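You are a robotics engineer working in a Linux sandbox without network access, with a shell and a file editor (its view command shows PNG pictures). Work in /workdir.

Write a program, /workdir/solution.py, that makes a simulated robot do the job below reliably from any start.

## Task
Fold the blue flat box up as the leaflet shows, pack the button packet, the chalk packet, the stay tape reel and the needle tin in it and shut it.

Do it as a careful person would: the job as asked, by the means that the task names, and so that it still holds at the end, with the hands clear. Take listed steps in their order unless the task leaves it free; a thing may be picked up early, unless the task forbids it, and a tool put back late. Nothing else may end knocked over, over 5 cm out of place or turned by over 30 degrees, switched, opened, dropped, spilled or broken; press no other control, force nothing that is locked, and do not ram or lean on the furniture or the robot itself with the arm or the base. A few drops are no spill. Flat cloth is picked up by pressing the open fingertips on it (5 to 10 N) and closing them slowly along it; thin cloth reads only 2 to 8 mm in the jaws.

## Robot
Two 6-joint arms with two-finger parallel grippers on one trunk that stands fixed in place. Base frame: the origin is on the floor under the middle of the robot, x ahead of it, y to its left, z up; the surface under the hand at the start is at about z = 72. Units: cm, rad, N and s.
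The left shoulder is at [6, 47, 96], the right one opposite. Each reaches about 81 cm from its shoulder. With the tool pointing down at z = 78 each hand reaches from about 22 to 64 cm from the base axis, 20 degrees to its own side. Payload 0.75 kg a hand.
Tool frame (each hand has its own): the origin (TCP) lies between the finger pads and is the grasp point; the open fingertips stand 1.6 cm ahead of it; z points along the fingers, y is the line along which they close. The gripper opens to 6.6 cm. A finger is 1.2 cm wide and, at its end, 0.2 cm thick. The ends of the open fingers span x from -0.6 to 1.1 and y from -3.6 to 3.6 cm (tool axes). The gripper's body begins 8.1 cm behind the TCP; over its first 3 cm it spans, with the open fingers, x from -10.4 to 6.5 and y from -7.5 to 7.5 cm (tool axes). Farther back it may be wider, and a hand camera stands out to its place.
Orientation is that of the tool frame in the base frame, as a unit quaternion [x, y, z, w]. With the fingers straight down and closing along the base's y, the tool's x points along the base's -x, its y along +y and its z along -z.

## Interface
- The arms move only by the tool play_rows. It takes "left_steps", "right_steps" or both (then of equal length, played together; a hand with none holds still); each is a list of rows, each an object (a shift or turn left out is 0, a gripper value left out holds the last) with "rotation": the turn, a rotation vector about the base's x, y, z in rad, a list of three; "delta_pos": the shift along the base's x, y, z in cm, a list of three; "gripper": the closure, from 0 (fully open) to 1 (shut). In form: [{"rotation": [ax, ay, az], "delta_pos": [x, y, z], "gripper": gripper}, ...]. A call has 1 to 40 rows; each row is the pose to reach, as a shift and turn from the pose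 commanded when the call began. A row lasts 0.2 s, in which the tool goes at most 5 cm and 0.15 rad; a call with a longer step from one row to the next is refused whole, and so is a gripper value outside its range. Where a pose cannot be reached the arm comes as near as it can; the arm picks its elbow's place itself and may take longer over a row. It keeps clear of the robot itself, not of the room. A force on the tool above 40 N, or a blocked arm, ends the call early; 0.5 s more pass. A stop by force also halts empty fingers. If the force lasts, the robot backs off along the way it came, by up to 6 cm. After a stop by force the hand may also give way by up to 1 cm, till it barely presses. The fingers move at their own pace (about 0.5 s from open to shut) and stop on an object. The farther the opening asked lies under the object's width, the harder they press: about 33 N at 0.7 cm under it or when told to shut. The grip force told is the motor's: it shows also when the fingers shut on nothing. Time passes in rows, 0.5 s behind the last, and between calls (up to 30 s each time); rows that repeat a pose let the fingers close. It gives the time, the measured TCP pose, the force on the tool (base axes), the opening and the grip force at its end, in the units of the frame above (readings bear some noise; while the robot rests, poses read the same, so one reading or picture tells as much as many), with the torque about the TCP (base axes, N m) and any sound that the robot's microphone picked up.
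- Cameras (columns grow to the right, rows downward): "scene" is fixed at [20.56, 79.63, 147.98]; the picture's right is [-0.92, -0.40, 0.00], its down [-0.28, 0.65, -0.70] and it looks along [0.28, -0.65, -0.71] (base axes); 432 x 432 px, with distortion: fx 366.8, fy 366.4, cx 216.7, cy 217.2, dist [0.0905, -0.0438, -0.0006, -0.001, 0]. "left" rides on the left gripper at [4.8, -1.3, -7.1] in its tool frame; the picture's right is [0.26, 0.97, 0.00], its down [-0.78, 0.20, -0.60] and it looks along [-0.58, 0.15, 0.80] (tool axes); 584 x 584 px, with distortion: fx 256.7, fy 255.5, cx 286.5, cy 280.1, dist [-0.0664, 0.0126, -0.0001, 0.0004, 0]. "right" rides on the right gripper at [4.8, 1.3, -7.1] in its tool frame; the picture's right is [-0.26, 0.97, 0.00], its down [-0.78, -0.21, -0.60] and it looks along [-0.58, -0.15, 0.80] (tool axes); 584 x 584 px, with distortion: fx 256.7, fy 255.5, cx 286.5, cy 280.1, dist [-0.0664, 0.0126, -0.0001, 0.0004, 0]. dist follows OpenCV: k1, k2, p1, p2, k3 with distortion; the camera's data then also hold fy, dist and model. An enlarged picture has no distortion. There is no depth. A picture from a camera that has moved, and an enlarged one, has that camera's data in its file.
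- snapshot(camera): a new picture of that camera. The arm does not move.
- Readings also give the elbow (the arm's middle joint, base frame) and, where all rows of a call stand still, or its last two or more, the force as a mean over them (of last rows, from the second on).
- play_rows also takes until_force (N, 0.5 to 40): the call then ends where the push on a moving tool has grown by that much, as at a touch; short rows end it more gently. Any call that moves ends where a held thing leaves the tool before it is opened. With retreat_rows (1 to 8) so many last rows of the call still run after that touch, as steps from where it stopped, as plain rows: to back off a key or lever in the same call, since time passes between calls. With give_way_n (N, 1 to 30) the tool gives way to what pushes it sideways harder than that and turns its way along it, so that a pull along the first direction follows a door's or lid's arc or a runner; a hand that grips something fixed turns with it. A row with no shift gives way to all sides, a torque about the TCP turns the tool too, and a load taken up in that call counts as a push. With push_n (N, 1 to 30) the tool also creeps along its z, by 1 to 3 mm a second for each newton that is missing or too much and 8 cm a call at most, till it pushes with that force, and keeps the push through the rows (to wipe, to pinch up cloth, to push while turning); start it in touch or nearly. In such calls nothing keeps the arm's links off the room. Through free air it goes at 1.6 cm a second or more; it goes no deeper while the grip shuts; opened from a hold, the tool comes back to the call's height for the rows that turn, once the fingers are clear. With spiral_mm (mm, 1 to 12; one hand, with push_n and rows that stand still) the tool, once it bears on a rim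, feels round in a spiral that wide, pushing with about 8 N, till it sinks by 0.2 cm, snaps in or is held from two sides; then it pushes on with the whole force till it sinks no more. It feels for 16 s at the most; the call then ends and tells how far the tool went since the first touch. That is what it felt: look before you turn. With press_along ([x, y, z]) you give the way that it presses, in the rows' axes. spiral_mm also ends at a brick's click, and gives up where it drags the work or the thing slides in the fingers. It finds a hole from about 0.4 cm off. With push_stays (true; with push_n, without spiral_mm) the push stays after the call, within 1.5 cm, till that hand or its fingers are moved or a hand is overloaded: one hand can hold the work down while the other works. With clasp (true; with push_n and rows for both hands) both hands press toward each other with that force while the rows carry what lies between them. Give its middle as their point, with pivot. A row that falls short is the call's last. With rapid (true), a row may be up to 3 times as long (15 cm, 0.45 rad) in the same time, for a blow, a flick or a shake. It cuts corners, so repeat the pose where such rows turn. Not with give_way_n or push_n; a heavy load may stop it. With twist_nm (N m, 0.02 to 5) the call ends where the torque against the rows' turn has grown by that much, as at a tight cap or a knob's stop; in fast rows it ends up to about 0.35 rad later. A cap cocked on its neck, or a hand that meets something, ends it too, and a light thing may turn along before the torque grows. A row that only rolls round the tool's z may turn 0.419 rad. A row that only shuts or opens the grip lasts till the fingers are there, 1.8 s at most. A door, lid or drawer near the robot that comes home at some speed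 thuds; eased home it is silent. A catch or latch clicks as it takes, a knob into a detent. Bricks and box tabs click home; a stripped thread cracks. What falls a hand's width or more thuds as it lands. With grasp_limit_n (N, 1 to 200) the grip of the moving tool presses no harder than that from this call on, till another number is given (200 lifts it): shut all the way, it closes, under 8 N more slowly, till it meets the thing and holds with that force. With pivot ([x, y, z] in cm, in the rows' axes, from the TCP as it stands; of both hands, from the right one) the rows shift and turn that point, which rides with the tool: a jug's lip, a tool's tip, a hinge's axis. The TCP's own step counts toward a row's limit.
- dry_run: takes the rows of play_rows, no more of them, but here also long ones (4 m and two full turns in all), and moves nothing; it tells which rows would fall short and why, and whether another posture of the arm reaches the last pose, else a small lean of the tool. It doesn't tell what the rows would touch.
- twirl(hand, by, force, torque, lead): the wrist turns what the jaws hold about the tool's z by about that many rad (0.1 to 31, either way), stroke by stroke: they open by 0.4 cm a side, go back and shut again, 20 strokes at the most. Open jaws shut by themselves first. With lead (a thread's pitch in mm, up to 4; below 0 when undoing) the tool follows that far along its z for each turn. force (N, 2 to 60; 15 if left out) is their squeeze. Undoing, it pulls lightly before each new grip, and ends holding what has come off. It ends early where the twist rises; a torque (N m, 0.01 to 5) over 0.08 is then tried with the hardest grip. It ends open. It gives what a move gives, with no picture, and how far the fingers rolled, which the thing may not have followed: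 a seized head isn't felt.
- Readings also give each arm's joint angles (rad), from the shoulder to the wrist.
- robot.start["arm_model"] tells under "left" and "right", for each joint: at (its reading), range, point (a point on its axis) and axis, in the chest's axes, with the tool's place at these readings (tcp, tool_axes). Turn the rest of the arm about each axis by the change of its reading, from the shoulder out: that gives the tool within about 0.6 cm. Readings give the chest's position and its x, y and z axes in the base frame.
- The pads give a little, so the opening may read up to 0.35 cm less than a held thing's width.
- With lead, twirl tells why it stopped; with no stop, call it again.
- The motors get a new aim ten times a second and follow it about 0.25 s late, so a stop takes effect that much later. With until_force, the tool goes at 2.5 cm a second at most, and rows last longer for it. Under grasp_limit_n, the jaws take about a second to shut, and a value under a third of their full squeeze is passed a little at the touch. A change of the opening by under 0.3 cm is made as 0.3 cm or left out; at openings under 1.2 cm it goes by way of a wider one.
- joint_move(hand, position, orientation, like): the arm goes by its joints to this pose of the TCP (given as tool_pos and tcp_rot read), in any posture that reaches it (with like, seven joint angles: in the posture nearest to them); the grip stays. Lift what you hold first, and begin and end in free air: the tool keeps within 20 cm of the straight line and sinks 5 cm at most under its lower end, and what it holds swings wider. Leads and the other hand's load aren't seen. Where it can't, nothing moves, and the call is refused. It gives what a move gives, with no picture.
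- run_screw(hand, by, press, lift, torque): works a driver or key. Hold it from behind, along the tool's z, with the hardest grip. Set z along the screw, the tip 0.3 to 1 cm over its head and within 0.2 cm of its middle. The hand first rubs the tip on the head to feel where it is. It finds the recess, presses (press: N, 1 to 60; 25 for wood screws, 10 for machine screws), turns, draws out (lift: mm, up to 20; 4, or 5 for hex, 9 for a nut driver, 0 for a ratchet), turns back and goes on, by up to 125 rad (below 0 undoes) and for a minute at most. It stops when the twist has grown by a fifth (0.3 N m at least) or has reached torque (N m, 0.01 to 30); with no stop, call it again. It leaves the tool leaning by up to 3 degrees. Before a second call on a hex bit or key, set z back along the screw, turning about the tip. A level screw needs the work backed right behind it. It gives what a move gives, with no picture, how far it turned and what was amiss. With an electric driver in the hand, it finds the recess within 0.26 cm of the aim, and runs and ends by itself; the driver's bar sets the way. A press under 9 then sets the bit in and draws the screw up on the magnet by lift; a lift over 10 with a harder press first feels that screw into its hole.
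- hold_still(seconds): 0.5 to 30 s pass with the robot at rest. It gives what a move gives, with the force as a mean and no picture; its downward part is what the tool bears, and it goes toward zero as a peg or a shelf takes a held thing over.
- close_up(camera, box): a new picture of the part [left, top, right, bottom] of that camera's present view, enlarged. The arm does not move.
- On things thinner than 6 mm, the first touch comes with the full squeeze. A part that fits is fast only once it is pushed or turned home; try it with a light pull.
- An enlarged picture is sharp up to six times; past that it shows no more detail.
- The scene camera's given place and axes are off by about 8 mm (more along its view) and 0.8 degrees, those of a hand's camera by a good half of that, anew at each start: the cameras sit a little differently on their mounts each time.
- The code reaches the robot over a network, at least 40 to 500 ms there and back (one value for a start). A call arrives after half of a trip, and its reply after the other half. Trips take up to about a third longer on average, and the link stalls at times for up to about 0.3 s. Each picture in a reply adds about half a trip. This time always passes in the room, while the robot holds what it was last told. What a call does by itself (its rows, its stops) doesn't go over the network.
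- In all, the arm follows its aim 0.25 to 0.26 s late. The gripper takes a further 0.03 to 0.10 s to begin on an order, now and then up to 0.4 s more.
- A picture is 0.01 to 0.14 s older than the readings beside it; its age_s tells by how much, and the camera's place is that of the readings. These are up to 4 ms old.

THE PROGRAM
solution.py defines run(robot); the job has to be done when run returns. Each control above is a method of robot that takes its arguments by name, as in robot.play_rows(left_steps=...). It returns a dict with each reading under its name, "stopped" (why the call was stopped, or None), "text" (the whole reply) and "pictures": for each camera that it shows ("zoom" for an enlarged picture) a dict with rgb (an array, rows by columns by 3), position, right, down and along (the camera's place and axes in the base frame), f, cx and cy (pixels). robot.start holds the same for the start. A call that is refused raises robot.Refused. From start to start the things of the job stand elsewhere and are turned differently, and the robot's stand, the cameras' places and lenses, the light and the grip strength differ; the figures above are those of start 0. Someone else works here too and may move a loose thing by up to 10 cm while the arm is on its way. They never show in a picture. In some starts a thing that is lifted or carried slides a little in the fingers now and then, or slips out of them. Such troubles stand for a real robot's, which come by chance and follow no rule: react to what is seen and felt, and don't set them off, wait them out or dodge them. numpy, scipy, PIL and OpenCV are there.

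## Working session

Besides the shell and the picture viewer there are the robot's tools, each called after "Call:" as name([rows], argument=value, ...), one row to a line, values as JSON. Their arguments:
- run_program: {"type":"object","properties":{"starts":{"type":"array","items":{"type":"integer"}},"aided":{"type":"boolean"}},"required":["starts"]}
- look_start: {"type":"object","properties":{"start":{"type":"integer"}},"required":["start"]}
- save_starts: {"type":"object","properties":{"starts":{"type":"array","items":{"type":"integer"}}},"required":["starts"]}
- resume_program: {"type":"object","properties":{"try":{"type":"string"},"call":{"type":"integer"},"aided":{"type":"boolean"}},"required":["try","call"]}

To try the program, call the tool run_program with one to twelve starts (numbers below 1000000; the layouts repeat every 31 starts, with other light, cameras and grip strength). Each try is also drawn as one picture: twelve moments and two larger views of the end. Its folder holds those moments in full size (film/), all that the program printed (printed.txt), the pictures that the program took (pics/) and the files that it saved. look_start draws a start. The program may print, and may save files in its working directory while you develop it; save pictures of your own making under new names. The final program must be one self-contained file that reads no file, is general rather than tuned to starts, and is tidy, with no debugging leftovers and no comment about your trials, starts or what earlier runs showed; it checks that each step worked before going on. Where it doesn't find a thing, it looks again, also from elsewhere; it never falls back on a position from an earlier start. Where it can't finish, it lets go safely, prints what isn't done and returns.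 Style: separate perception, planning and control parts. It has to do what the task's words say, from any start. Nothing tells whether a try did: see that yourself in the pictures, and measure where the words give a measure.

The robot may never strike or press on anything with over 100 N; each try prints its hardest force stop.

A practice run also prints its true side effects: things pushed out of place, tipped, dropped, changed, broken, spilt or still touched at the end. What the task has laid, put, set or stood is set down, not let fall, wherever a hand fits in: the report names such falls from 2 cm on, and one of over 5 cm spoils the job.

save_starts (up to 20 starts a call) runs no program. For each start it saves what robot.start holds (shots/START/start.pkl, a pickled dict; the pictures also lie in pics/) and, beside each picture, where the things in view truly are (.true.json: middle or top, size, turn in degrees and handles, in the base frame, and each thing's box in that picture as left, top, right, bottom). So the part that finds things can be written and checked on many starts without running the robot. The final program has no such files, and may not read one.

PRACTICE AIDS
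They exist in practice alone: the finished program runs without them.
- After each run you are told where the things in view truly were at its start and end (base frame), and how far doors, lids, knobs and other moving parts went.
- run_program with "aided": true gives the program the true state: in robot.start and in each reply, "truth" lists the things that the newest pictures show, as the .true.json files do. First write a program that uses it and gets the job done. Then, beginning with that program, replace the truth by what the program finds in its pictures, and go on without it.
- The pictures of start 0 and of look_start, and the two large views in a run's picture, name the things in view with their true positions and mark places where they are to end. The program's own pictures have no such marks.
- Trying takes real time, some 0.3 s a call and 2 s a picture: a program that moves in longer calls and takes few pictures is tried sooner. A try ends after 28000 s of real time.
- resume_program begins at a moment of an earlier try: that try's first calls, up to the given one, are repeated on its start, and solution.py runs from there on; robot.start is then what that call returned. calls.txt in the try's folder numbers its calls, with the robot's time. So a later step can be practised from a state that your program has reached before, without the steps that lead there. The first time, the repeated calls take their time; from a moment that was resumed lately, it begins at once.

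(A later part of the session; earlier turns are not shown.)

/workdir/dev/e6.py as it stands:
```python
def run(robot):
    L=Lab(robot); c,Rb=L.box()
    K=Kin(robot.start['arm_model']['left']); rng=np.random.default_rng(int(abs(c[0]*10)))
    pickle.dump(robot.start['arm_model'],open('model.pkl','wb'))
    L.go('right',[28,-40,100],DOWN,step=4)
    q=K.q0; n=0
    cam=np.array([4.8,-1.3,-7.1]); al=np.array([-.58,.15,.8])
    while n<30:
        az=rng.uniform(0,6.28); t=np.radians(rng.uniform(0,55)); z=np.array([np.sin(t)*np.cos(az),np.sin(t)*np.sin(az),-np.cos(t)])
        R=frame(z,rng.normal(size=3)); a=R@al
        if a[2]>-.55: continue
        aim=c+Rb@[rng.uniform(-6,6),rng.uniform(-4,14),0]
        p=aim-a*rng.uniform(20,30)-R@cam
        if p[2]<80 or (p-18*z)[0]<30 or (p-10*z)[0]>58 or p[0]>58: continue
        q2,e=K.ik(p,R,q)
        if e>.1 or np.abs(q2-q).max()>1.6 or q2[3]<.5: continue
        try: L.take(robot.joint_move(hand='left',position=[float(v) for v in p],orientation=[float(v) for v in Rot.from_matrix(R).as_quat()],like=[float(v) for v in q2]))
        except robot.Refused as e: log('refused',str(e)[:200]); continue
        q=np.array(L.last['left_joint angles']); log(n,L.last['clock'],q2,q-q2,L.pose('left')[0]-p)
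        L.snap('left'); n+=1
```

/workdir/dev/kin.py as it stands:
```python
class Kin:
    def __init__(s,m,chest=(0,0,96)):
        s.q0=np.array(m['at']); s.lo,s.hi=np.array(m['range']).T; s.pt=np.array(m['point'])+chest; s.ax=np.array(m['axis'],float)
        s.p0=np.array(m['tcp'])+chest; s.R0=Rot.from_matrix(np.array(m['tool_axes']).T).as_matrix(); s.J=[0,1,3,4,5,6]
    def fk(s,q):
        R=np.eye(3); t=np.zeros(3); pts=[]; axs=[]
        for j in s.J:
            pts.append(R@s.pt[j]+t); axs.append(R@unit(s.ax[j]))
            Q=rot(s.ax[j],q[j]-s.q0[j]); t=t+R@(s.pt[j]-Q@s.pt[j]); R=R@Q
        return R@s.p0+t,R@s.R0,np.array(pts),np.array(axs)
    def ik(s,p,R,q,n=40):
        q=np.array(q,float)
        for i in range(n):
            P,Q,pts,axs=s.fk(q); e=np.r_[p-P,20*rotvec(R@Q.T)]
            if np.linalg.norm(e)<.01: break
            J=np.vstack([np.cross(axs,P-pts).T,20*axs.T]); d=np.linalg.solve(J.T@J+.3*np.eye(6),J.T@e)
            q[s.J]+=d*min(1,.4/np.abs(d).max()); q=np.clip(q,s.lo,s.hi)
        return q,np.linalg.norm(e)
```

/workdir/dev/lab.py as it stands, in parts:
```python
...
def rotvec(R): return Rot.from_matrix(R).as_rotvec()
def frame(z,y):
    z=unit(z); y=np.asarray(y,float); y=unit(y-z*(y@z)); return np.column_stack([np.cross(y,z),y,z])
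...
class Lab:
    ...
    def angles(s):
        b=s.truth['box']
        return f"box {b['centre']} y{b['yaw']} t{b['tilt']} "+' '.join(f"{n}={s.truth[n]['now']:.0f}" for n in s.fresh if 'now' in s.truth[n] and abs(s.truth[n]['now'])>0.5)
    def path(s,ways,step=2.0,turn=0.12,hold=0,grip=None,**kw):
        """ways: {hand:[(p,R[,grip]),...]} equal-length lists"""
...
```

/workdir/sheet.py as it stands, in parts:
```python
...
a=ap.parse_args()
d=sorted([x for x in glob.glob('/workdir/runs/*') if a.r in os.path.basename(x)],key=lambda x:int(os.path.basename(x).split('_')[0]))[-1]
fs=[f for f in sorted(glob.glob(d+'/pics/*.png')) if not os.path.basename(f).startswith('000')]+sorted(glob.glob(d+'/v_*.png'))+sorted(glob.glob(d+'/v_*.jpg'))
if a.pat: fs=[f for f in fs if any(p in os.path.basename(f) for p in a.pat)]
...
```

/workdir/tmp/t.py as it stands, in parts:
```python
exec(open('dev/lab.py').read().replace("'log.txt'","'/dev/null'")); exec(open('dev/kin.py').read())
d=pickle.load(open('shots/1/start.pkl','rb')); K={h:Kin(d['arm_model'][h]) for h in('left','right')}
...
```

View /workdir/tmp/s.png

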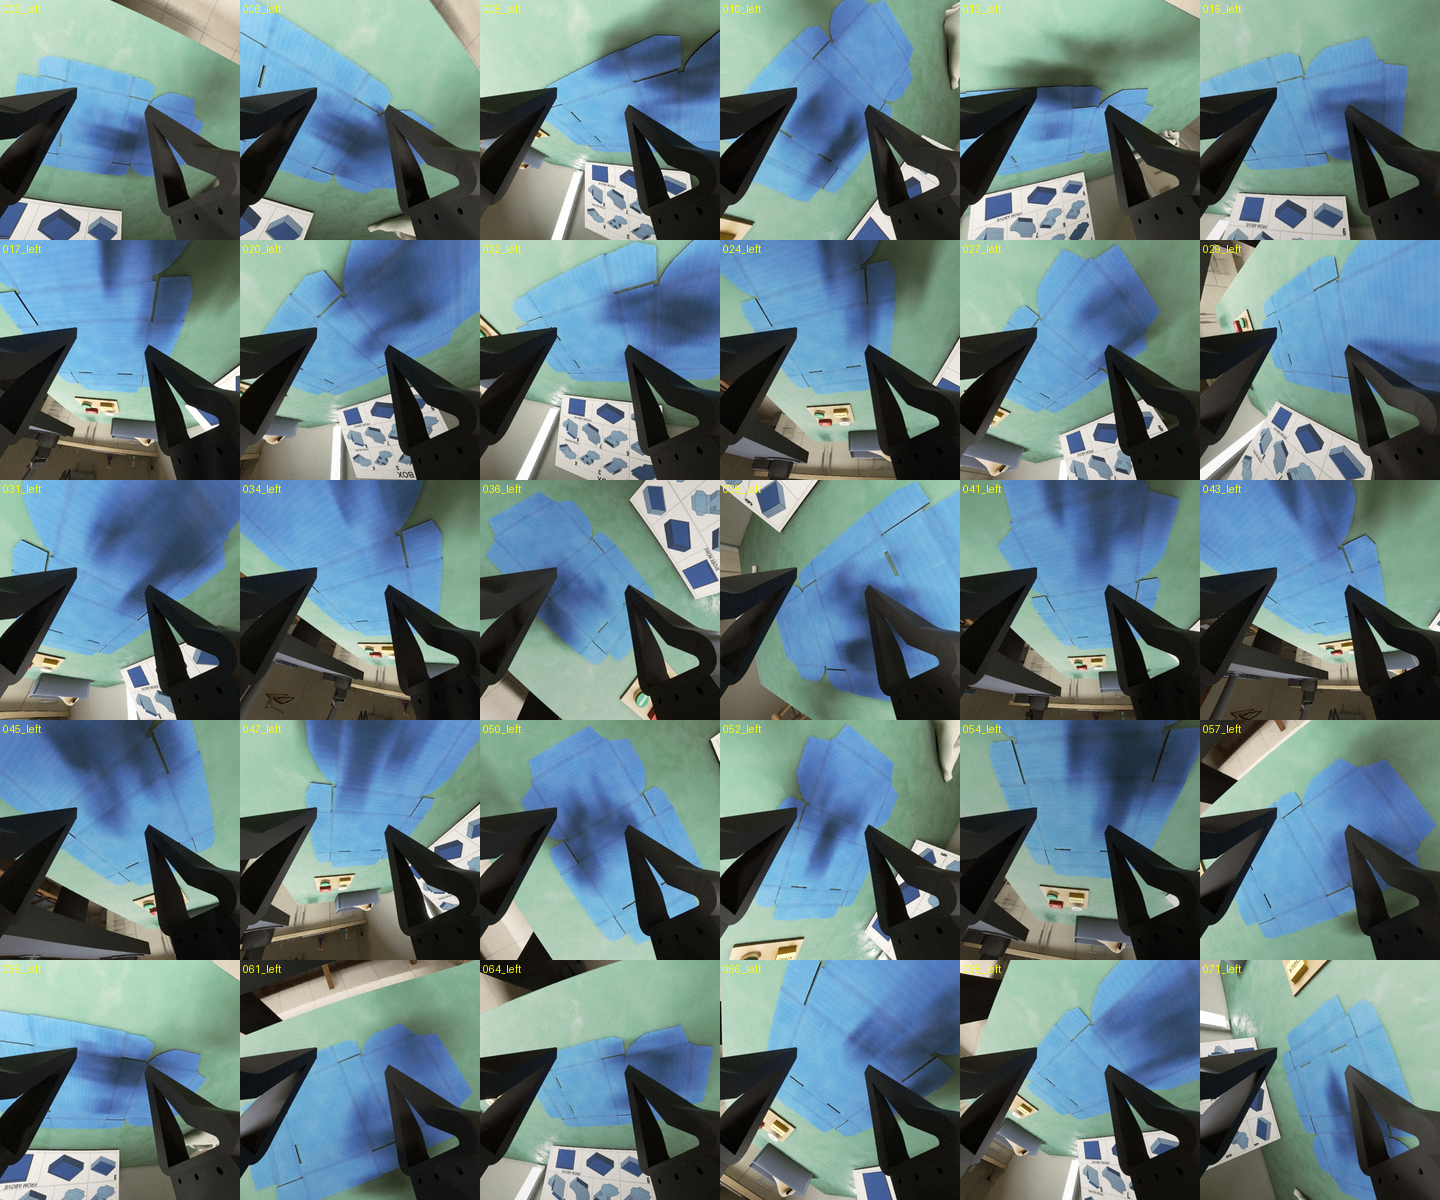

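```bash
mkdir -p /workdir/src; cd /workdir; cat > src/a_base.py <<'EOF'
import cv2
import numpy as np
from scipy.spatial.transform import Rotation

# ---------------------------------------------------------------- geometry

EX, EY, EZ = np.eye(3)


def unit(v):
    v = np.asarray(v, float)
    return v / np.linalg.norm(v)


def turn(rotvec):
    return Rotation.from_rotvec(rotvec).as_matrix()


def turn_deg(axis, degrees):
    return turn(unit(axis) * np.radians(degrees))


def rotvec_of(matrix):
    return Rotation.from_matrix(matrix).as_rotvec()


def sind(degrees):
    return np.sin(np.radians(degrees))


def cosd(degrees):
    return np.cos(np.radians(degrees))


def wrap_deg(degrees):
    return (degrees + 180.0) % 360.0 - 180.0


def axes_from(z, y):
    """The frame with this z whose y is as near as may be to the given one."""
    z = unit(z)
    y = unit(np.asarray(y, float) - z * np.dot(y, z))
    return np.column_stack([np.cross(y, z), y, z])


class Pose:
    """A rigid placement: position p and axes R."""

    def __init__(self, p=(0, 0, 0), R=None):
        self.p = np.array(p, float)
        self.R = np.eye(3) if R is None else np.array(R, float)

    def __matmul__(self, other):
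        return Pose(self.p + self.R @ other.p, self.R @ other.R)

    def __call__(self, points):
        return np.asarray(points, float) @ self.R.T + self.p

    def inverse(self):
        return Pose(-self.R.T @ self.p, self.R.T)

    def shifted(self, shift):
        return Pose(self.p + shift, self.R)

    def toward(self, other, share):
        spin = turn(share * rotvec_of(other.R @ self.R.T))
        return Pose(self.p + share * (other.p - self.p), spin @ self.R)

    @property
    def yaw(self):
        return np.degrees(np.arctan2(self.R[1, 0], self.R[0, 0]))

    @staticmethod
    def about(point, rotvec):
        R = turn(rotvec)
        return Pose(point - R @ point, R)


def inside_polygon(points, polygon):
    """Which of the 2D points lie in the convex, counter-clockwise polygon, as depth inside it."""
    along = np.roll(polygon, -1, 0) - polygon
    inward = np.column_stack([-along[:, 1], along[:, 0]]) / np.linalg.norm(along, axis=1)[:, None]
    return (points @ inward.T - (polygon * inward).sum(1)).min(1)
EOF
cat > src/b_carton.py <<'EOF'


# ---------------------------------------------------------------- the carton's design

TABLE_Z = 72.0
CARD = 0.3


class Panel:
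    """One stiff piece of the blank, in the blank's flat coordinates (x across, y toward the lid)."""

    def __init__(self, parent, hinge, out, outline, creases=(), extra=()):
        self.parent = parent
        self.hinge = np.array([*hinge, 0.0])
        self.out = np.array([*out, 0.0])
        self.axis = np.cross(self.out, EZ)
        outline = np.array(outline, float)
        self.outline = outline if cv2.contourArea(np.float32(outline), True) > 0 else outline[::-1]
        self.length = float((outline @ self.out[:2]).max() - self.hinge @ self.out)


def mirrored(points, sign):
    return [(sign * x, y) for x, y in points]


def both_halves(points):
    return list(points) + mirrored(points, -1)[::-1]


def design_panels():
    panels = {
        "floor": Panel(None, (0, 0), (0, 1), both_halves([(9.15, -7.4), (9.15, 7.4)])),
        "front wall": Panel("floor", (0, -7.4), (0, -1), both_halves([(9.2, -12.1), (9.2, -7.4)])),
        "wall top": Panel("front wall", (0, -12.1), (0, -1), both_halves([(8.8, -12.8), (8.8, -12.1)])),
        "inner wall": Panel("wall top", (0, -12.8), (0, -1), both_halves([(8.8, -17.25), (8.8, -12.8)])),
        "back wall": Panel("floor", (0, 7.4), (0, 1), both_halves([(9.15, 7.4), (9.15, 12.1)])),
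        "lid": Panel("back wall", (0, 12.1), (0, 1), both_halves([(8.7, 12.1), (8.7, 25.85)])),
        "lid flap": Panel("lid", (0, 25.85), (0, 1), both_halves([(8.2, 25.85), (7.15, 29.85)])),
    }
    for name, s in (("left", -1), ("right", 1)):
        panels[name + " side"] = Panel("floor", (s * 9.15, 0), (s, 0), mirrored(
            [(9.15, -7.05), (13.85, -7.05), (13.85, 7.05), (9.15, 7.05)], s))
        panels[name + " front ear"] = Panel(name + " side", (s * 11.55, -7.05), (0, -1), mirrored(
            [(9.45, -7.05), (9.45, -13.05), (12.7, -13.05), (13.7, -11.0), (13.7, -7.05)], s))
        panels[name + " back ear"] = Panel(name + " side", (s * 11.55, 7.05), (0, 1), mirrored(
            [(9.5, 7.05), (13.7, 7.05), (13.7, 10.5), (12.7, 12.45), (9.5, 12.45)], s))
        panels[name + " lid wing"] = Panel("lid", (s * 8.7, 19.0), (s, 0), mirrored(
            [(8.7, 12.7), (9.4, 12.8), (10.2, 13.3), (11.0, 14.2), (11.8, 15.4), (12.6, 17.0),
             (12.6, 23.7), (8.7, 25.2)], s))
    return panels


PANELS = design_panels()
FOLDS = [name for name in PANELS if name != "floor"]
SLOTS = [np.array(mirrored([(3.2, -6.95), (6.85, -6.95), (6.85, -6.5), (3.2, -6.5)], s)) for s in (-1, 1)]


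def lineage(name):
    """The creases between the floor and this panel."""
    return [] if name == "floor" else lineage(PANELS[name].parent) + [name]


class Carton:
    """Where the carton is (pose of its floor's mid-plane) and how far each crease is folded."""

    def __init__(self, pose, angles=None):
        self.pose = pose
        self.angles = {name: 0.0 for name in FOLDS}
        self.angles.update(angles or {})

    @staticmethod
    def on_table(x, y, yaw, angles=None):
        return Carton(Pose([x, y, TABLE_Z + CARD / 2], turn_deg(EZ, yaw)), angles)

    def changed(self, angles=None, pose=None):
        return Carton(pose or self.pose, {**self.angles, **(angles or {})})

    def placements(self):
        """For each panel, the pose that takes its flat coordinates to the base frame."""
        placed = {"floor": self.pose}
        for name in FOLDS:
            panel = PANELS[name]
            placed[name] = placed[panel.parent] @ Pose.about(panel.hinge, panel.axis * np.radians(self.angles[name]))
        return placed

    def corners(self):
        placed = self.placements()
        return {name: placed[name](np.pad(PANELS[name].outline, ((0, 0), (0, 1)))) for name in PANELS}
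EOF
cat > src/c_vision.py <<'EOF'


# ---------------------------------------------------------------- perception: pictures and edges

class Picture:
    """A camera picture with its lens, and maps of what is card and what is robot."""

    def __init__(self, data):
        self.rgb = data["rgb"]
        self.pose = Pose(data["position"], axes_from(data["along"], data["down"]))
        self.focal = np.array([data["f"], data.get("fy", data["f"])])
        self.centre = np.array([data["cx"], data["cy"]])
        self.dist = np.array(data.get("dist", np.zeros(5)), float)
        self.size = np.array(self.rgb.shape[1::-1])
        red, green, blue = cv2.split(cv2.GaussianBlur(np.float32(self.rgb), (0, 0), 0.8))
        self.blue = blue - (red + green) / 2
        self.card = ((blue + 6 > 1.12 * (green + 6)) & (blue + 6 > 1.5 * (red + 6))).astype(np.float32)
        top, bottom = np.maximum(np.maximum(red, green), blue), np.minimum(np.minimum(red, green), blue)
        grey = np.uint8((top < 115) & (top - bottom < 0.22 * top + 7))
        self.hidden = np.float32(cv2.dilate(cv2.morphologyEx(grey, cv2.MORPH_OPEN, disc(5)), disc(3)))

    def project(self, points, pose=None):
        """Pixels of base-frame points; far outside the picture for what is not ahead of the lens."""
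        local = (pose or self.pose).inverse()(points)
        flat = local[..., :2] / np.maximum(local[..., 2:], 1e-3)
        r2 = np.minimum((flat ** 2).sum(-1, keepdims=True), 4.0)
        return flat * (1 + self.dist[0] * r2 + self.dist[1] * r2 ** 2) * self.focal + self.centre

    def rays(self, pixels, pose=None):
        bent = (np.asarray(pixels, float) - self.centre) / self.focal
        flat = bent
        for _ in range(8):
            r2 = (flat ** 2).sum(-1, keepdims=True)
            flat = bent / (1 + self.dist[0] * r2 + self.dist[1] * r2 ** 2)
        return np.concatenate([flat, np.ones_like(r2)], -1) @ (pose or self.pose).R.T

    def in_view(self, pixels, margin=0):
        return ((pixels >= margin) & (pixels < self.size - 1 - margin)).all(-1)


def disc(radius):
    return cv2.getStructuringElement(cv2.MORPH_ELLIPSE, (2 * radius + 1, 2 * radius + 1))


def sample(image, pixels, outside=0.0):
    pixels = np.float32(np.clip(pixels, -1e4, 1e4))
    return cv2.remap(image, pixels[..., 0], pixels[..., 1], cv2.INTER_LINEAR, borderValue=outside)


def design_rim(spacing=0.45):
    """Points along all panel edges: panel, place, outward direction and the panel across a crease."""
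    rim = []
    for name, panel in PANELS.items():
        loops = [(panel.outline, 1)]
        if name == "floor":
            loops += [(s if cv2.contourArea(np.float32(s), True) > 0 else s[::-1], -1) for s in SLOTS]
        for outline, sense in loops:
            for a, b in zip(outline, np.roll(outline, -1, 0)):
                count = int(np.linalg.norm(b - a) / spacing)
                outward = sense * unit([b[1] - a[1], a[0] - b[0]])
                for share in (np.arange(count) + 0.5) / max(count, 1):
                    point = a + share * (b - a)
                    across = [other for other in PANELS if other != name and name in (
                        PANELS[other].parent, other if panel.parent == other else None) or panel.parent == other
                        if inside_polygon((point + 0.05 * outward)[None], PANELS[other].outline)[0] > 0]
                    rim.append((name, [*point, 0], [*outward, 0], across[0] if across and sense > 0 else name))
    names = list(PANELS)
    return (np.array([names.index(r[0]) for r in rim]), np.array([r[1] for r in rim]),
            np.array([r[2] for r in rim]), np.array([names.index(r[3]) for r in rim]))


RIM_PANEL, RIM_POINT, RIM_OUTWARD, RIM_ACROSS = design_rim()
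RIM_MOVED_BY = np.array([[fold in lineage(name) for fold in FOLDS] for name in PANELS])[RIM_PANEL]


def visible_rim(carton, eye):
    """The rim points at which a blue face ends as seen from the eye: indices, places, outward steps."""
    placed = list(carton.placements().values())
    R, p = np.array([q.R for q in placed]), np.array([q.p for q in placed])
    facing = np.sign(((eye - p) * R[:, :, 2]).sum(1))
    normal = R[RIM_PANEL, :, 2] * facing[RIM_PANEL, None]
    points = np.einsum("nij,nj->ni", R[RIM_PANEL], RIM_POINT) + p[RIM_PANEL] + normal * CARD / 2
    outward = np.einsum("nij,nj->ni", R[RIM_PANEL], RIM_OUTWARD)
    sight = eye - points
    keep = (RIM_ACROSS == RIM_PANEL) | (facing[RIM_ACROSS] != facing[RIM_PANEL])
    keep &= (sight * normal).sum(1) > 0.12 * np.linalg.norm(sight, axis=1)
    for index, (panel, pose) in enumerate(zip(PANELS.values(), placed)):
        start, way = pose.inverse()(points), sight @ pose.R
        share = (facing[index] * CARD / 2 - start[:, 2]) / np.where(np.abs(way[:, 2]) < 1e-6, 1e-6, way[:, 2])
        hit = start[:, :2] + share[:, None] * way[:, :2]
        blocks = (share > 0.008) & (share < 1) & (RIM_PANEL != index)
        keep &= ~(blocks & (inside_polygon(hit, panel.outline) > -0.15))
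    chosen = np.flatnonzero(keep)
    return chosen, points[chosen], outward[chosen]


def find_edges(picture, pixels, normals, reach):
    """How far along each normal the blue really ends (nan where no clear edge lies within reach)."""
    steps = np.arange(-reach - 3.0, reach + 3.5)
    line = pixels[:, None] + steps[None, :, None] * normals[:, None]
    blue, card, hidden = sample(picture.blue, line), sample(picture.card, line), sample(picture.hidden, line, 1.0)
    drop = blue[:, 1:-3] - blue[:, 3:-1]
    level = np.maximum(np.maximum(blue[:, :-4], blue[:, 1:-3]), 12.0)
    clear = (drop > 0.3 * level) & (np.maximum(card[:, :-4], card[:, 1:-3]) > 0.5)
    clear &= np.maximum(hidden[:, :-4], hidden[:, 4:]) < 0.1
    peak = clear[:, 1:-1] & (drop[:, 1:-1] >= drop[:, :-2]) & (drop[:, 1:-1] > drop[:, 2:])
    places = steps[3:-3]
    best = np.where(peak, np.abs(places), np.inf).argmin(1)
    rows = np.arange(len(pixels))
    before, top, after = drop[rows, best], drop[rows, best + 1], drop[rows, best + 2]
    fine = 0.5 * (before - after) / np.minimum(before - 2 * top + after, -1e-3)
    return np.where(peak[rows, best], places[best] + fine, np.nan)


def edge_evidence(picture, camera, carton, reach):
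    """Rim points in open view: indices, places, pixel change per cm of their motion, pixel misses."""
    chosen, points, outward = visible_rim(carton, camera.p)
    pixels = picture.project(points, camera)
    seen = picture.in_view(pixels, 4) & (sample(picture.hidden, pixels[None], 1.0)[0] < 0.1)
    chosen, points, outward, pixels = chosen[seen], points[seen], outward[seen], pixels[seen]
    if len(chosen) == 0:
        return chosen, points, points, np.zeros(0)
    slopes = np.stack([picture.project(points + 0.01 * e, camera) - pixels for e in np.eye(3)], -1) * 100
    placed = np.array([q.R[:, 2] for q in carton.placements().values()])[RIM_PANEL[chosen]]
    along = np.einsum("nij,nj->ni", slopes, np.cross(placed, outward))
    normals = along[:, ::-1] * [1, -1] / (np.linalg.norm(along, axis=1, keepdims=True) + 1e-9)
    normals *= np.sign((np.einsum("nij,nj->ni", slopes, outward) * normals).sum(1))[:, None]
    return chosen, points, np.einsum("ni,nij->nj", normals, slopes), find_edges(picture, pixels, normals, reach)
EOF
cat > dev/off.py <<'EOF'
import pickle,glob,os,sys,time,json
for f in ('a_base','b_carton','c_vision'): exec(open(f'/workdir/src/{f}.py').read())
np.set_printoptions(precision=2, suppress=True, linewidth=170)
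def load(run):
    d=glob.glob('/workdir/runs/'+run)[0]; rec=pickle.load(open(d+'/rec.pkl','rb'))
    fs=[f for f in sorted(glob.glob(d+'/pics/*.png')) if not os.path.basename(f).startswith('000')][-len(rec):]
    for r,f in zip(rec,fs): r['pic']['rgb']=cv2.imread(f)[...,::-1].copy(); r['file']=f
    return rec
def truth_carton(T):
    b=T['box']; return Carton.on_table(*b['centre'][:2],b['yaw'],{n:T[n]['now'] for n in FOLDS if n in T})
def draw(pic,cam,carton,k=1):
    im=cv2.resize(pic.rgb,None,fx=k,fy=k,interpolation=cv2.INTER_CUBIC); ch,pts,J,e=edge_evidence(pic,cam,carton,3)
    for uv,m in zip(pic.project(pts,cam),e): cv2.circle(im,tuple(int(v) for v in ((uv+.5)*k-.5)*16),16,(255,255,0) if abs(m)<1.5 else (255,0,0),-1,cv2.LINE_AA,4)
    return im
def fit_cam(pic,cam,carton):
    for reach in (40,40,30,30,20,20,14,10,7,5,3,3,3):
        ch,pts,J,e=edge_evidence(pic,cam,carton,reach); ok=np.isfinite(e)
        A=-np.hstack([J,np.cross(pts-cam.p,J)])[ok]; r=e[ok]; x=np.zeros(6)
        for i in range(4):
            w=1/(1+((r-A@x)/(0.25*reach))**2); H=A.T@(A*w[:,None])+np.diag([1,1,1,100,100,100])*reach**2*.3
            x=np.linalg.solve(H,A.T@(w*r))
        cam=Pose(cam.p+x[:3],turn(x[3:])@cam.R)
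    return cam,np.mean(np.abs(e)<1.5),np.nanstd(e),ch,J,e,H
EOF
cat > tmp/cal1.py <<'EOF'
exec(open('dev/off.py').read())
out={}; acc={}
for s in (2,9,17):
    rec=load(f'012_start{s}'); out[s]=[]
    for i,r in enumerate(rec):
        pic=Picture(r['pic']); C=truth_carton(r['truth']); t=time.time()
        cam,q,sd,ch,J,e,H=fit_cam(pic,pic.pose,C)
        tool=Pose(r['read']['left_tool_pos'],Rotation.from_quat(r['read']['left_tcp_rot']).as_matrix())
        true=cam@pic.pose.inverse()@tool
        if s==9 and i<14: print(i,f'{q:.2f} {sd:.2f} {len(e)} {time.time()-t:.2f}s',true.p-tool.p,np.degrees(rotvec_of(true.R@tool.R.T)),np.degrees(rotvec_of(tool.R.T@true.R)))
        out[s].append((r['read']['left_joint angles'],tool.p,tool.R,pic.pose.p,pic.pose.R,cam.p,cam.R,q,H))
        if q>.6:
            o=RIM_OUTWARD[ch]@C.pose.R.T; g=(J*o).sum(1)
            for c_,v,gg in zip(ch,e/g,g):
                if np.isfinite(v) and gg>6: acc.setdefault(c_,[]).append(v)
        if s==9 and i in(3,11): cv2.imwrite(f'tmp/d{i}.png',draw(pic,cam,C,1.5)[...,::-1])
    print(s,np.sort([o[7] for o in out[s]]))
pickle.dump(out,open('tmp/cal.pkl','wb'))
cv2.imwrite('tmp/s.png',np.hstack([cv2.imread('tmp/d3.png'),cv2.imread('tmp/d11.png')]))
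seg={}
for c_,v in acc.items(): seg.setdefault((list(PANELS)[RIM_PANEL[c_]],tuple(RIM_OUTWARD[c_][:2].round(2))),[]).append(np.median(v))
for k,v in sorted(seg.items()):
    if 'right' not in k[0]: print(k[0],np.array(k[1]),np.array(v)[[0,len(v)//2,-1]],end=' | ')
EOF
python3 tmp/cal1.py
```

```text
2 [0.77 0.77 0.78 0.79 0.82 0.83 0.83 0.83 0.84 0.84 0.86 0.87 0.87 0.88 0.88 0.89 0.89 0.89 0.9  0.9  0.91 0.91 0.91 0.92 0.94 0.95 0.96 0.97 0.97 0.97]
0 0.80 0.57 322 0.05s [-0.29  0.57  0.04] [-0.37  0.1  -0.23] [0.26 0.13 0.34]
1 0.91 0.45 240 0.05s [-0.35  0.43  0.02] [-0.36  0.28 -0.25] [0.17 0.39 0.29]
2 0.63 0.58 227 0.05s [ 0.3   0.56 -0.21] [-0.14  0.26  0.49] [ 0.11  0.03 -0.56]
3 0.89 0.47 324 0.05s [0.18 0.63 0.06] [-0.18  0.5  -0.07] [0.39 0.09 0.35]
4 0.77 0.29 257 0.05s [-0.06  0.86 -0.02] [0.38 0.15 0.09] [-0.36  0.2  -0.01]
5 0.86 0.45 286 0.05s [0.13 0.47 0.02] [-0.59  0.26 -0.04] [0.63 0.   0.14]
6 0.58 0.45 263 0.05s [ 0.58 -0.03 -0.06] [-0.59  0.54 -0.19] [ 0.4  -0.7   0.15]
7 0.74 0.49 247 0.05s [ 0.36  0.59 -0.04] [-0.42  0.32  0.1 ] [ 0.49 -0.09 -0.19]
8 0.71 0.60 287 0.05s [ 0.15  0.56 -0.19] [-0.4   0.12  0.07] [ 0.38 -0.11 -0.14]
9 0.79 0.41 239 0.05s [ 0.62 -0.06 -0.11] [-0.42  0.68 -0.09] [ 0.46 -0.65  0.1 ]
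10 0.79 0.53 304 0.05s [0.5  0.38 0.04] [-0.64  0.45 -0.02] [ 0.72 -0.3   0.1 ]
11 0.63 0.44 322 0.05s [ 0.21  0.33 -0.12] [-0.75  0.1  -0.07] [ 0.68 -0.18  0.27]
12 0.72 0.57 245 0.05s [ 0.48  0.34 -0.07] [-0.76  0.28  0.14] [ 0.52 -0.6  -0.19]
13 0.64 0.34 222 0.05s [ 0.59 -0.2  -0.1 ] [-0.74  0.36 -0.3 ] [-0.07 -0.76  0.41]
9 [0.58 0.63 0.63 0.63 0.64 0.65 0.66 0.7  0.71 0.72 0.73 0.73 0.73 0.74 0.77 0.79 0.79 0.8  0.8  0.8  0.81 0.83 0.83 0.84 0.84 0.85 0.86 0.89 0.91 0.95]
17 [0.24 0.43 0.43 0.44 0.44 0.49 0.5  0.52 0.52 0.53 0.54 0.55 0.56 0.56 0.57 0.58 0.58 0.58 0.58 0.59 0.6  0.6  0.63 0.65 0.66 0.67 0.67 0.68 0.7  0.82]
back wall [-1.  0.] [-0.01 -0.   -0.01] | back wall [0. 1.] [0.06 0.06 0.06] | back wall [1. 0.] [-0.05 -0.02 -0.03] | floor [-1.  0.] [ 0.07 -0.01  0.01] | floor [-0. -1.] [0. 0. 0.] | floor [-0.  1.] [-0.   -0.01 -0.01] | floor [ 1. -0.] [-0.    0.01 -0.  ] | front wall [-1.  0.] [-0.02  0.05  0.06] | front wall [ 0. -1.] [0.05 0.06 0.06] | front wall [1. 0.] [-0.03  0.02  0.02] | inner wall [-1.  0.] [ 0.05 -0.07 -0.2 ] | inner wall [ 0. -1.] [0.01 0.3  0.25] | inner wall [1. 0.] [-0.21 -0.08  0.03] | left back ear [-1.  0.] [-0.04 -0.03 -0.04] | left back ear [-0.89  0.46] [-0.02 -0.03 -0.04] | left back ear [0. 1.] [0.02 0.02 0.02] | left back ear [1. 0.] [0.01 0.01 0.02] | left front ear [-1.  0.] [-0.04 -0.04 -0.04] | left front ear [-0.9  -0.44] [-0.02 -0.03 -0.04] | left front ear [ 0. -1.] [-0.01 -0.   -0.  ] | left front ear [1. 0.] [-0.06 -0.   -0.05] | left lid wing [-1.  0.] [0.01 0.01 0.01] | left lid wing [-0.89 -0.45] [0.02 0.01 0.01] | left lid wing [-0.83 -0.55] [0.01 0.02 0.02] | left lid wing [-0.75 -0.66] [0.01 0.   0.  ] | left lid wing [-0.53 -0.85] [-0.01 -0.02 -0.02] | left lid wing [-0.36  0.93] [0.06 0.04 0.02] | left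 lid wing [-0.14 -0.99] [-0.01 -0.01 -0.01] | left side [-1.  0.] [-0.   -0.   -0.02] | left side [ 0. -1.] [0.08 0.08 0.08] | left side [0. 1.] [0.08 0.08 0.08] | lid [-1.  0.] [0.12 0.09 0.09] | lid [0. 1.] [0.09 0.11 0.11] | lid [1. 0.] [0.05 0.06 0.06] | lid flap [-0.97  0.25] [-0.09 -0.01  0.06] | lid flap [0. 1.] [-0.03 -0.01 -0.04] | lid flap [0.97 0.25] [-0.03  0.01 -0.06] | wall top [-1.  0.] [0.06 0.06 0.06] | wall top [1. 0.] [0.04 0.04 0.04] | 
```

View /workdir/tmp/s.png

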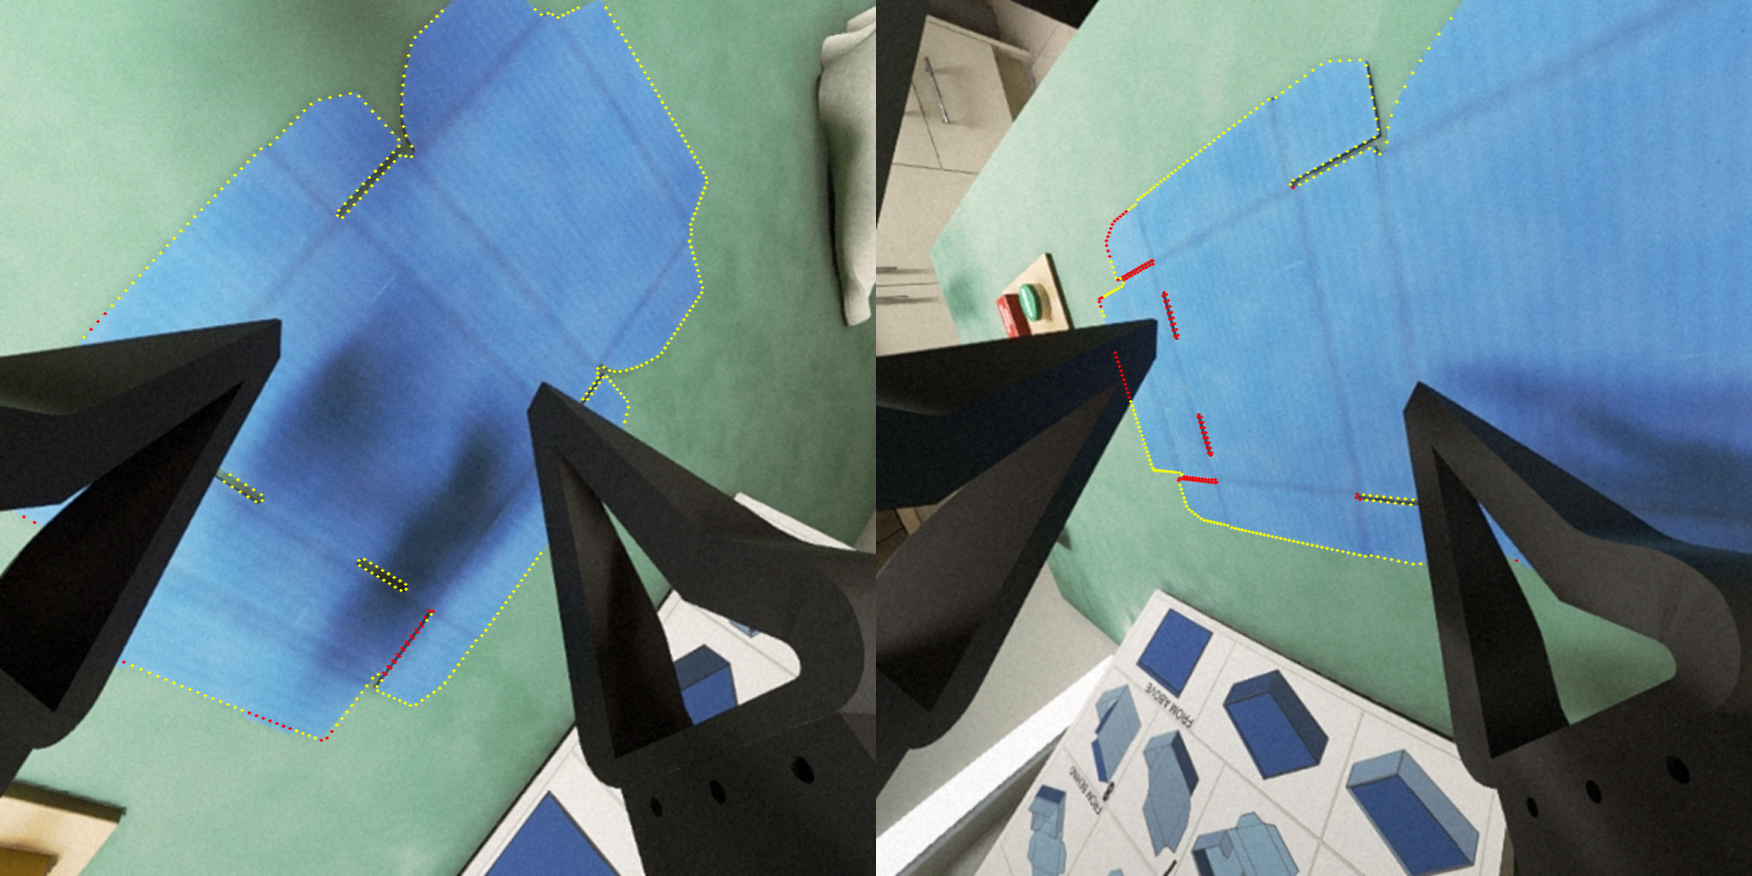

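```bash
cd /workdir; cat > tmp/cal2.py <<'EOF'
exec(open('dev/off.py').read())
Rot=Rotation; rot=lambda a,t: turn(unit(a)*t); rotvec=rotvec_of
exec(open('dev/kin.py').read())
out=pickle.load(open('tmp/cal.pkl','rb'))
for s,D in out.items():
    K=Kin(pickle.load(open(f'runs/012_start{s}/model.pkl','rb'))['left'])
    A=[];b=[];W=[];T=[]
    for q,tp,tR,cp,cR,p2,R2,ql,H in D:
        P,Q,pts,axs=K.fk(np.array(q))
        J=np.vstack([np.cross(axs,cp-pts).T,axs.T])
        M=np.block([[tR,np.zeros((3,3))],[np.zeros((3,3)),tR]])
        B=np.zeros((6,3)); B[0,0]=B[1,1]=1; B[:3,2]=np.cross(EZ,cp-[42,25,72]); B[5,2]=1
        g=np.array([np.cross(axs[j],tp-12*tR[:,2]-pts[j])[2] for j in range(6)])/40
        A.append(np.hstack([J,M,B,J*g])); b.append(np.r_[p2-cp,rotvec(R2@cR.T)]); W.append(np.linalg.inv(np.linalg.inv(H)*9+np.diag([.05**2]*3+[.001**2]*3)))
        T.append((cp,tp))
    b=np.array(b); print(s,'raw rms',b[:,:3].std(0),b[:,:3].mean(0),np.degrees(np.linalg.norm(b[:,3:],axis=1)).mean())
    for name,sig in (('off+mount',[.03]*6+[.4]*3+[.01]*3+[.05,.05,.006]+[1e-6]*6),('+sag',[.03]*6+[.4]*3+[.01]*3+[.05,.05,.006]+[.02]*6)):
        H=sum(a.T@w@a for a,w in zip(A,W))+np.diag(1/np.array(sig)**2); x=np.linalg.solve(H,sum(a.T@w@v for a,w,v in zip(A,W,b)))
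        r=np.array([v-a@x for a,v in zip(A,b)]); rt=np.array([v[:3]+np.cross(v[3:],tp-cp) for v,(cp,tp) in zip(r,T)])
        print(' ',name,'joint',np.degrees(x[:6]),'mount',x[6:9],np.degrees(x[9:12]),'box',x[12:14],np.degrees(x[14]).round(2),'sag',np.degrees(x[15:]),'\n    res tcp',rt.std(0),np.degrees(r[:,3:].std(0)))
rec=load('012_start17'); ims=[]
for i in (3,11):
    r=rec[i]; pic=Picture(r['pic']); C=truth_carton(r['truth']); cam=fit_cam(pic,pic.pose,C)[0]; ims.append(draw(pic,cam,C)[...,::-1])
best=None
for s in(2,9):
  for r,o in zip(load(f'012_start{s}'),out[s]):
    C=truth_carton(r['truth']); pic=Picture(r['pic']); cam=Pose(o[5],o[6]); uv=pic.project(C.pose([[x,-17,0] for x in range(-10,1,2)]),cam)
    sc=np.linalg.norm(uv[0]-uv[-1])*pic.in_view(uv,10).all()*(sample(pic.hidden,uv[None]).max()<.1)
    if best is None or sc>best[0]: best=(sc,pic,cam,C)
_,pic,cam,C=best; X,Y=np.meshgrid(np.arange(-11,0.68,.02),np.arange(-7.32,-19,-.02)); im=sample(pic.rgb,pic.project(C.pose(np.stack([X,Y,X*0+.15],-1)),cam))[...,::-1].copy()
for x in range(-11,1): cv2.line(im,((x+11)*50,570),((x+11)*50,584),(0,0,255)); cv2.putText(im,str(x),((x+11)*50,568),0,.4,(0,0,255))
for y in range(-18,-7): v=int((-7.32-y)*50); cv2.line(im,(0,v),(14,v),(0,0,255)); cv2.putText(im,str(y),(14,v),0,.4,(0,0,255))
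cv2.imwrite('tmp/s.png',np.hstack(ims+[im[:584,:584]]))
EOF
python3 tmp/cal2.py
```

```text
2 raw rms [0.47 0.54 0.19] [ 0.16  0.19 -0.85] 4.002836788418139
  off+mount joint [ 0.52 -0.13  0.19 -2.03  0.59 -1.48] mount [-0.7   0.15  0.82] [-0.58  0.27  0.19] box [ 0.1  -0.06] -0.15 sag [ 0.  0. -0. -0.  0.  0.] 
    res tcp [0.05 0.07 0.04] [0.15 0.18 0.13]
  +sag joint [ 0.52 -0.1   0.16 -2.02  0.58 -1.48] mount [-0.69  0.15  0.83] [-0.58  0.27  0.19] box [ 0.1  -0.06] -0.15 sag [ 0.    0.05 -0.07 -0.51  0.08  0.01] 
    res tcp [0.05 0.07 0.04] [0.14 0.18 0.12]
9 raw rms [0.31 0.29 0.13] [ 0.33  0.33 -0.09] 0.626518290660357
  off+mount joint [-0.43 -0.11  0.07  0.63  0.46 -0.53] mount [0.17 0.48 0.13] [-0.09 -0.15 -0.13] box [ 0.1  -0.04] -0.44 sag [ 0. -0.  0.  0.  0. -0.] 
    res tcp [0.05 0.04 0.05] [0.15 0.13 0.12]
  +sag joint [-0.44 -0.18  0.26  0.63  0.4  -0.47] mount [0.18 0.47 0.09] [-0.07 -0.17 -0.11] box [ 0.1  -0.04] -0.49 sag [ 0.   -0.12  0.3   1.08  0.73 -0.01] 
    res tcp [0.05 0.04 0.05] [0.14 0.13 0.12]
17 raw rms [0.55 0.54 0.16] [0.3  0.1  0.07] 4.996472767600101
  off+mount joint [-0.1   0.28 -0.62  0.17  1.92 -4.31] mount [-0.38  0.45 -0.04] [ 0.07 -0.25  0.49] box [ 0.21 -0.13] -0.02 sag [ 0.  0.  0. -0.  0. -0.] 
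    res tcp [0.07 0.07 0.06] [0.16 0.15 0.06]
  +sag joint [-0.11  0.76 -0.73  0.19  1.93 -4.36] mount [-0.4   0.46 -0.03] [ 0.03 -0.23  0.48] box [ 0.15 -0.09] 0.01 sag [ 0.    0.39  0.02 -0.23  0.42 -0.01] 
    res tcp [0.07 0.07 0.04] [0.17 0.16 0.06]
```

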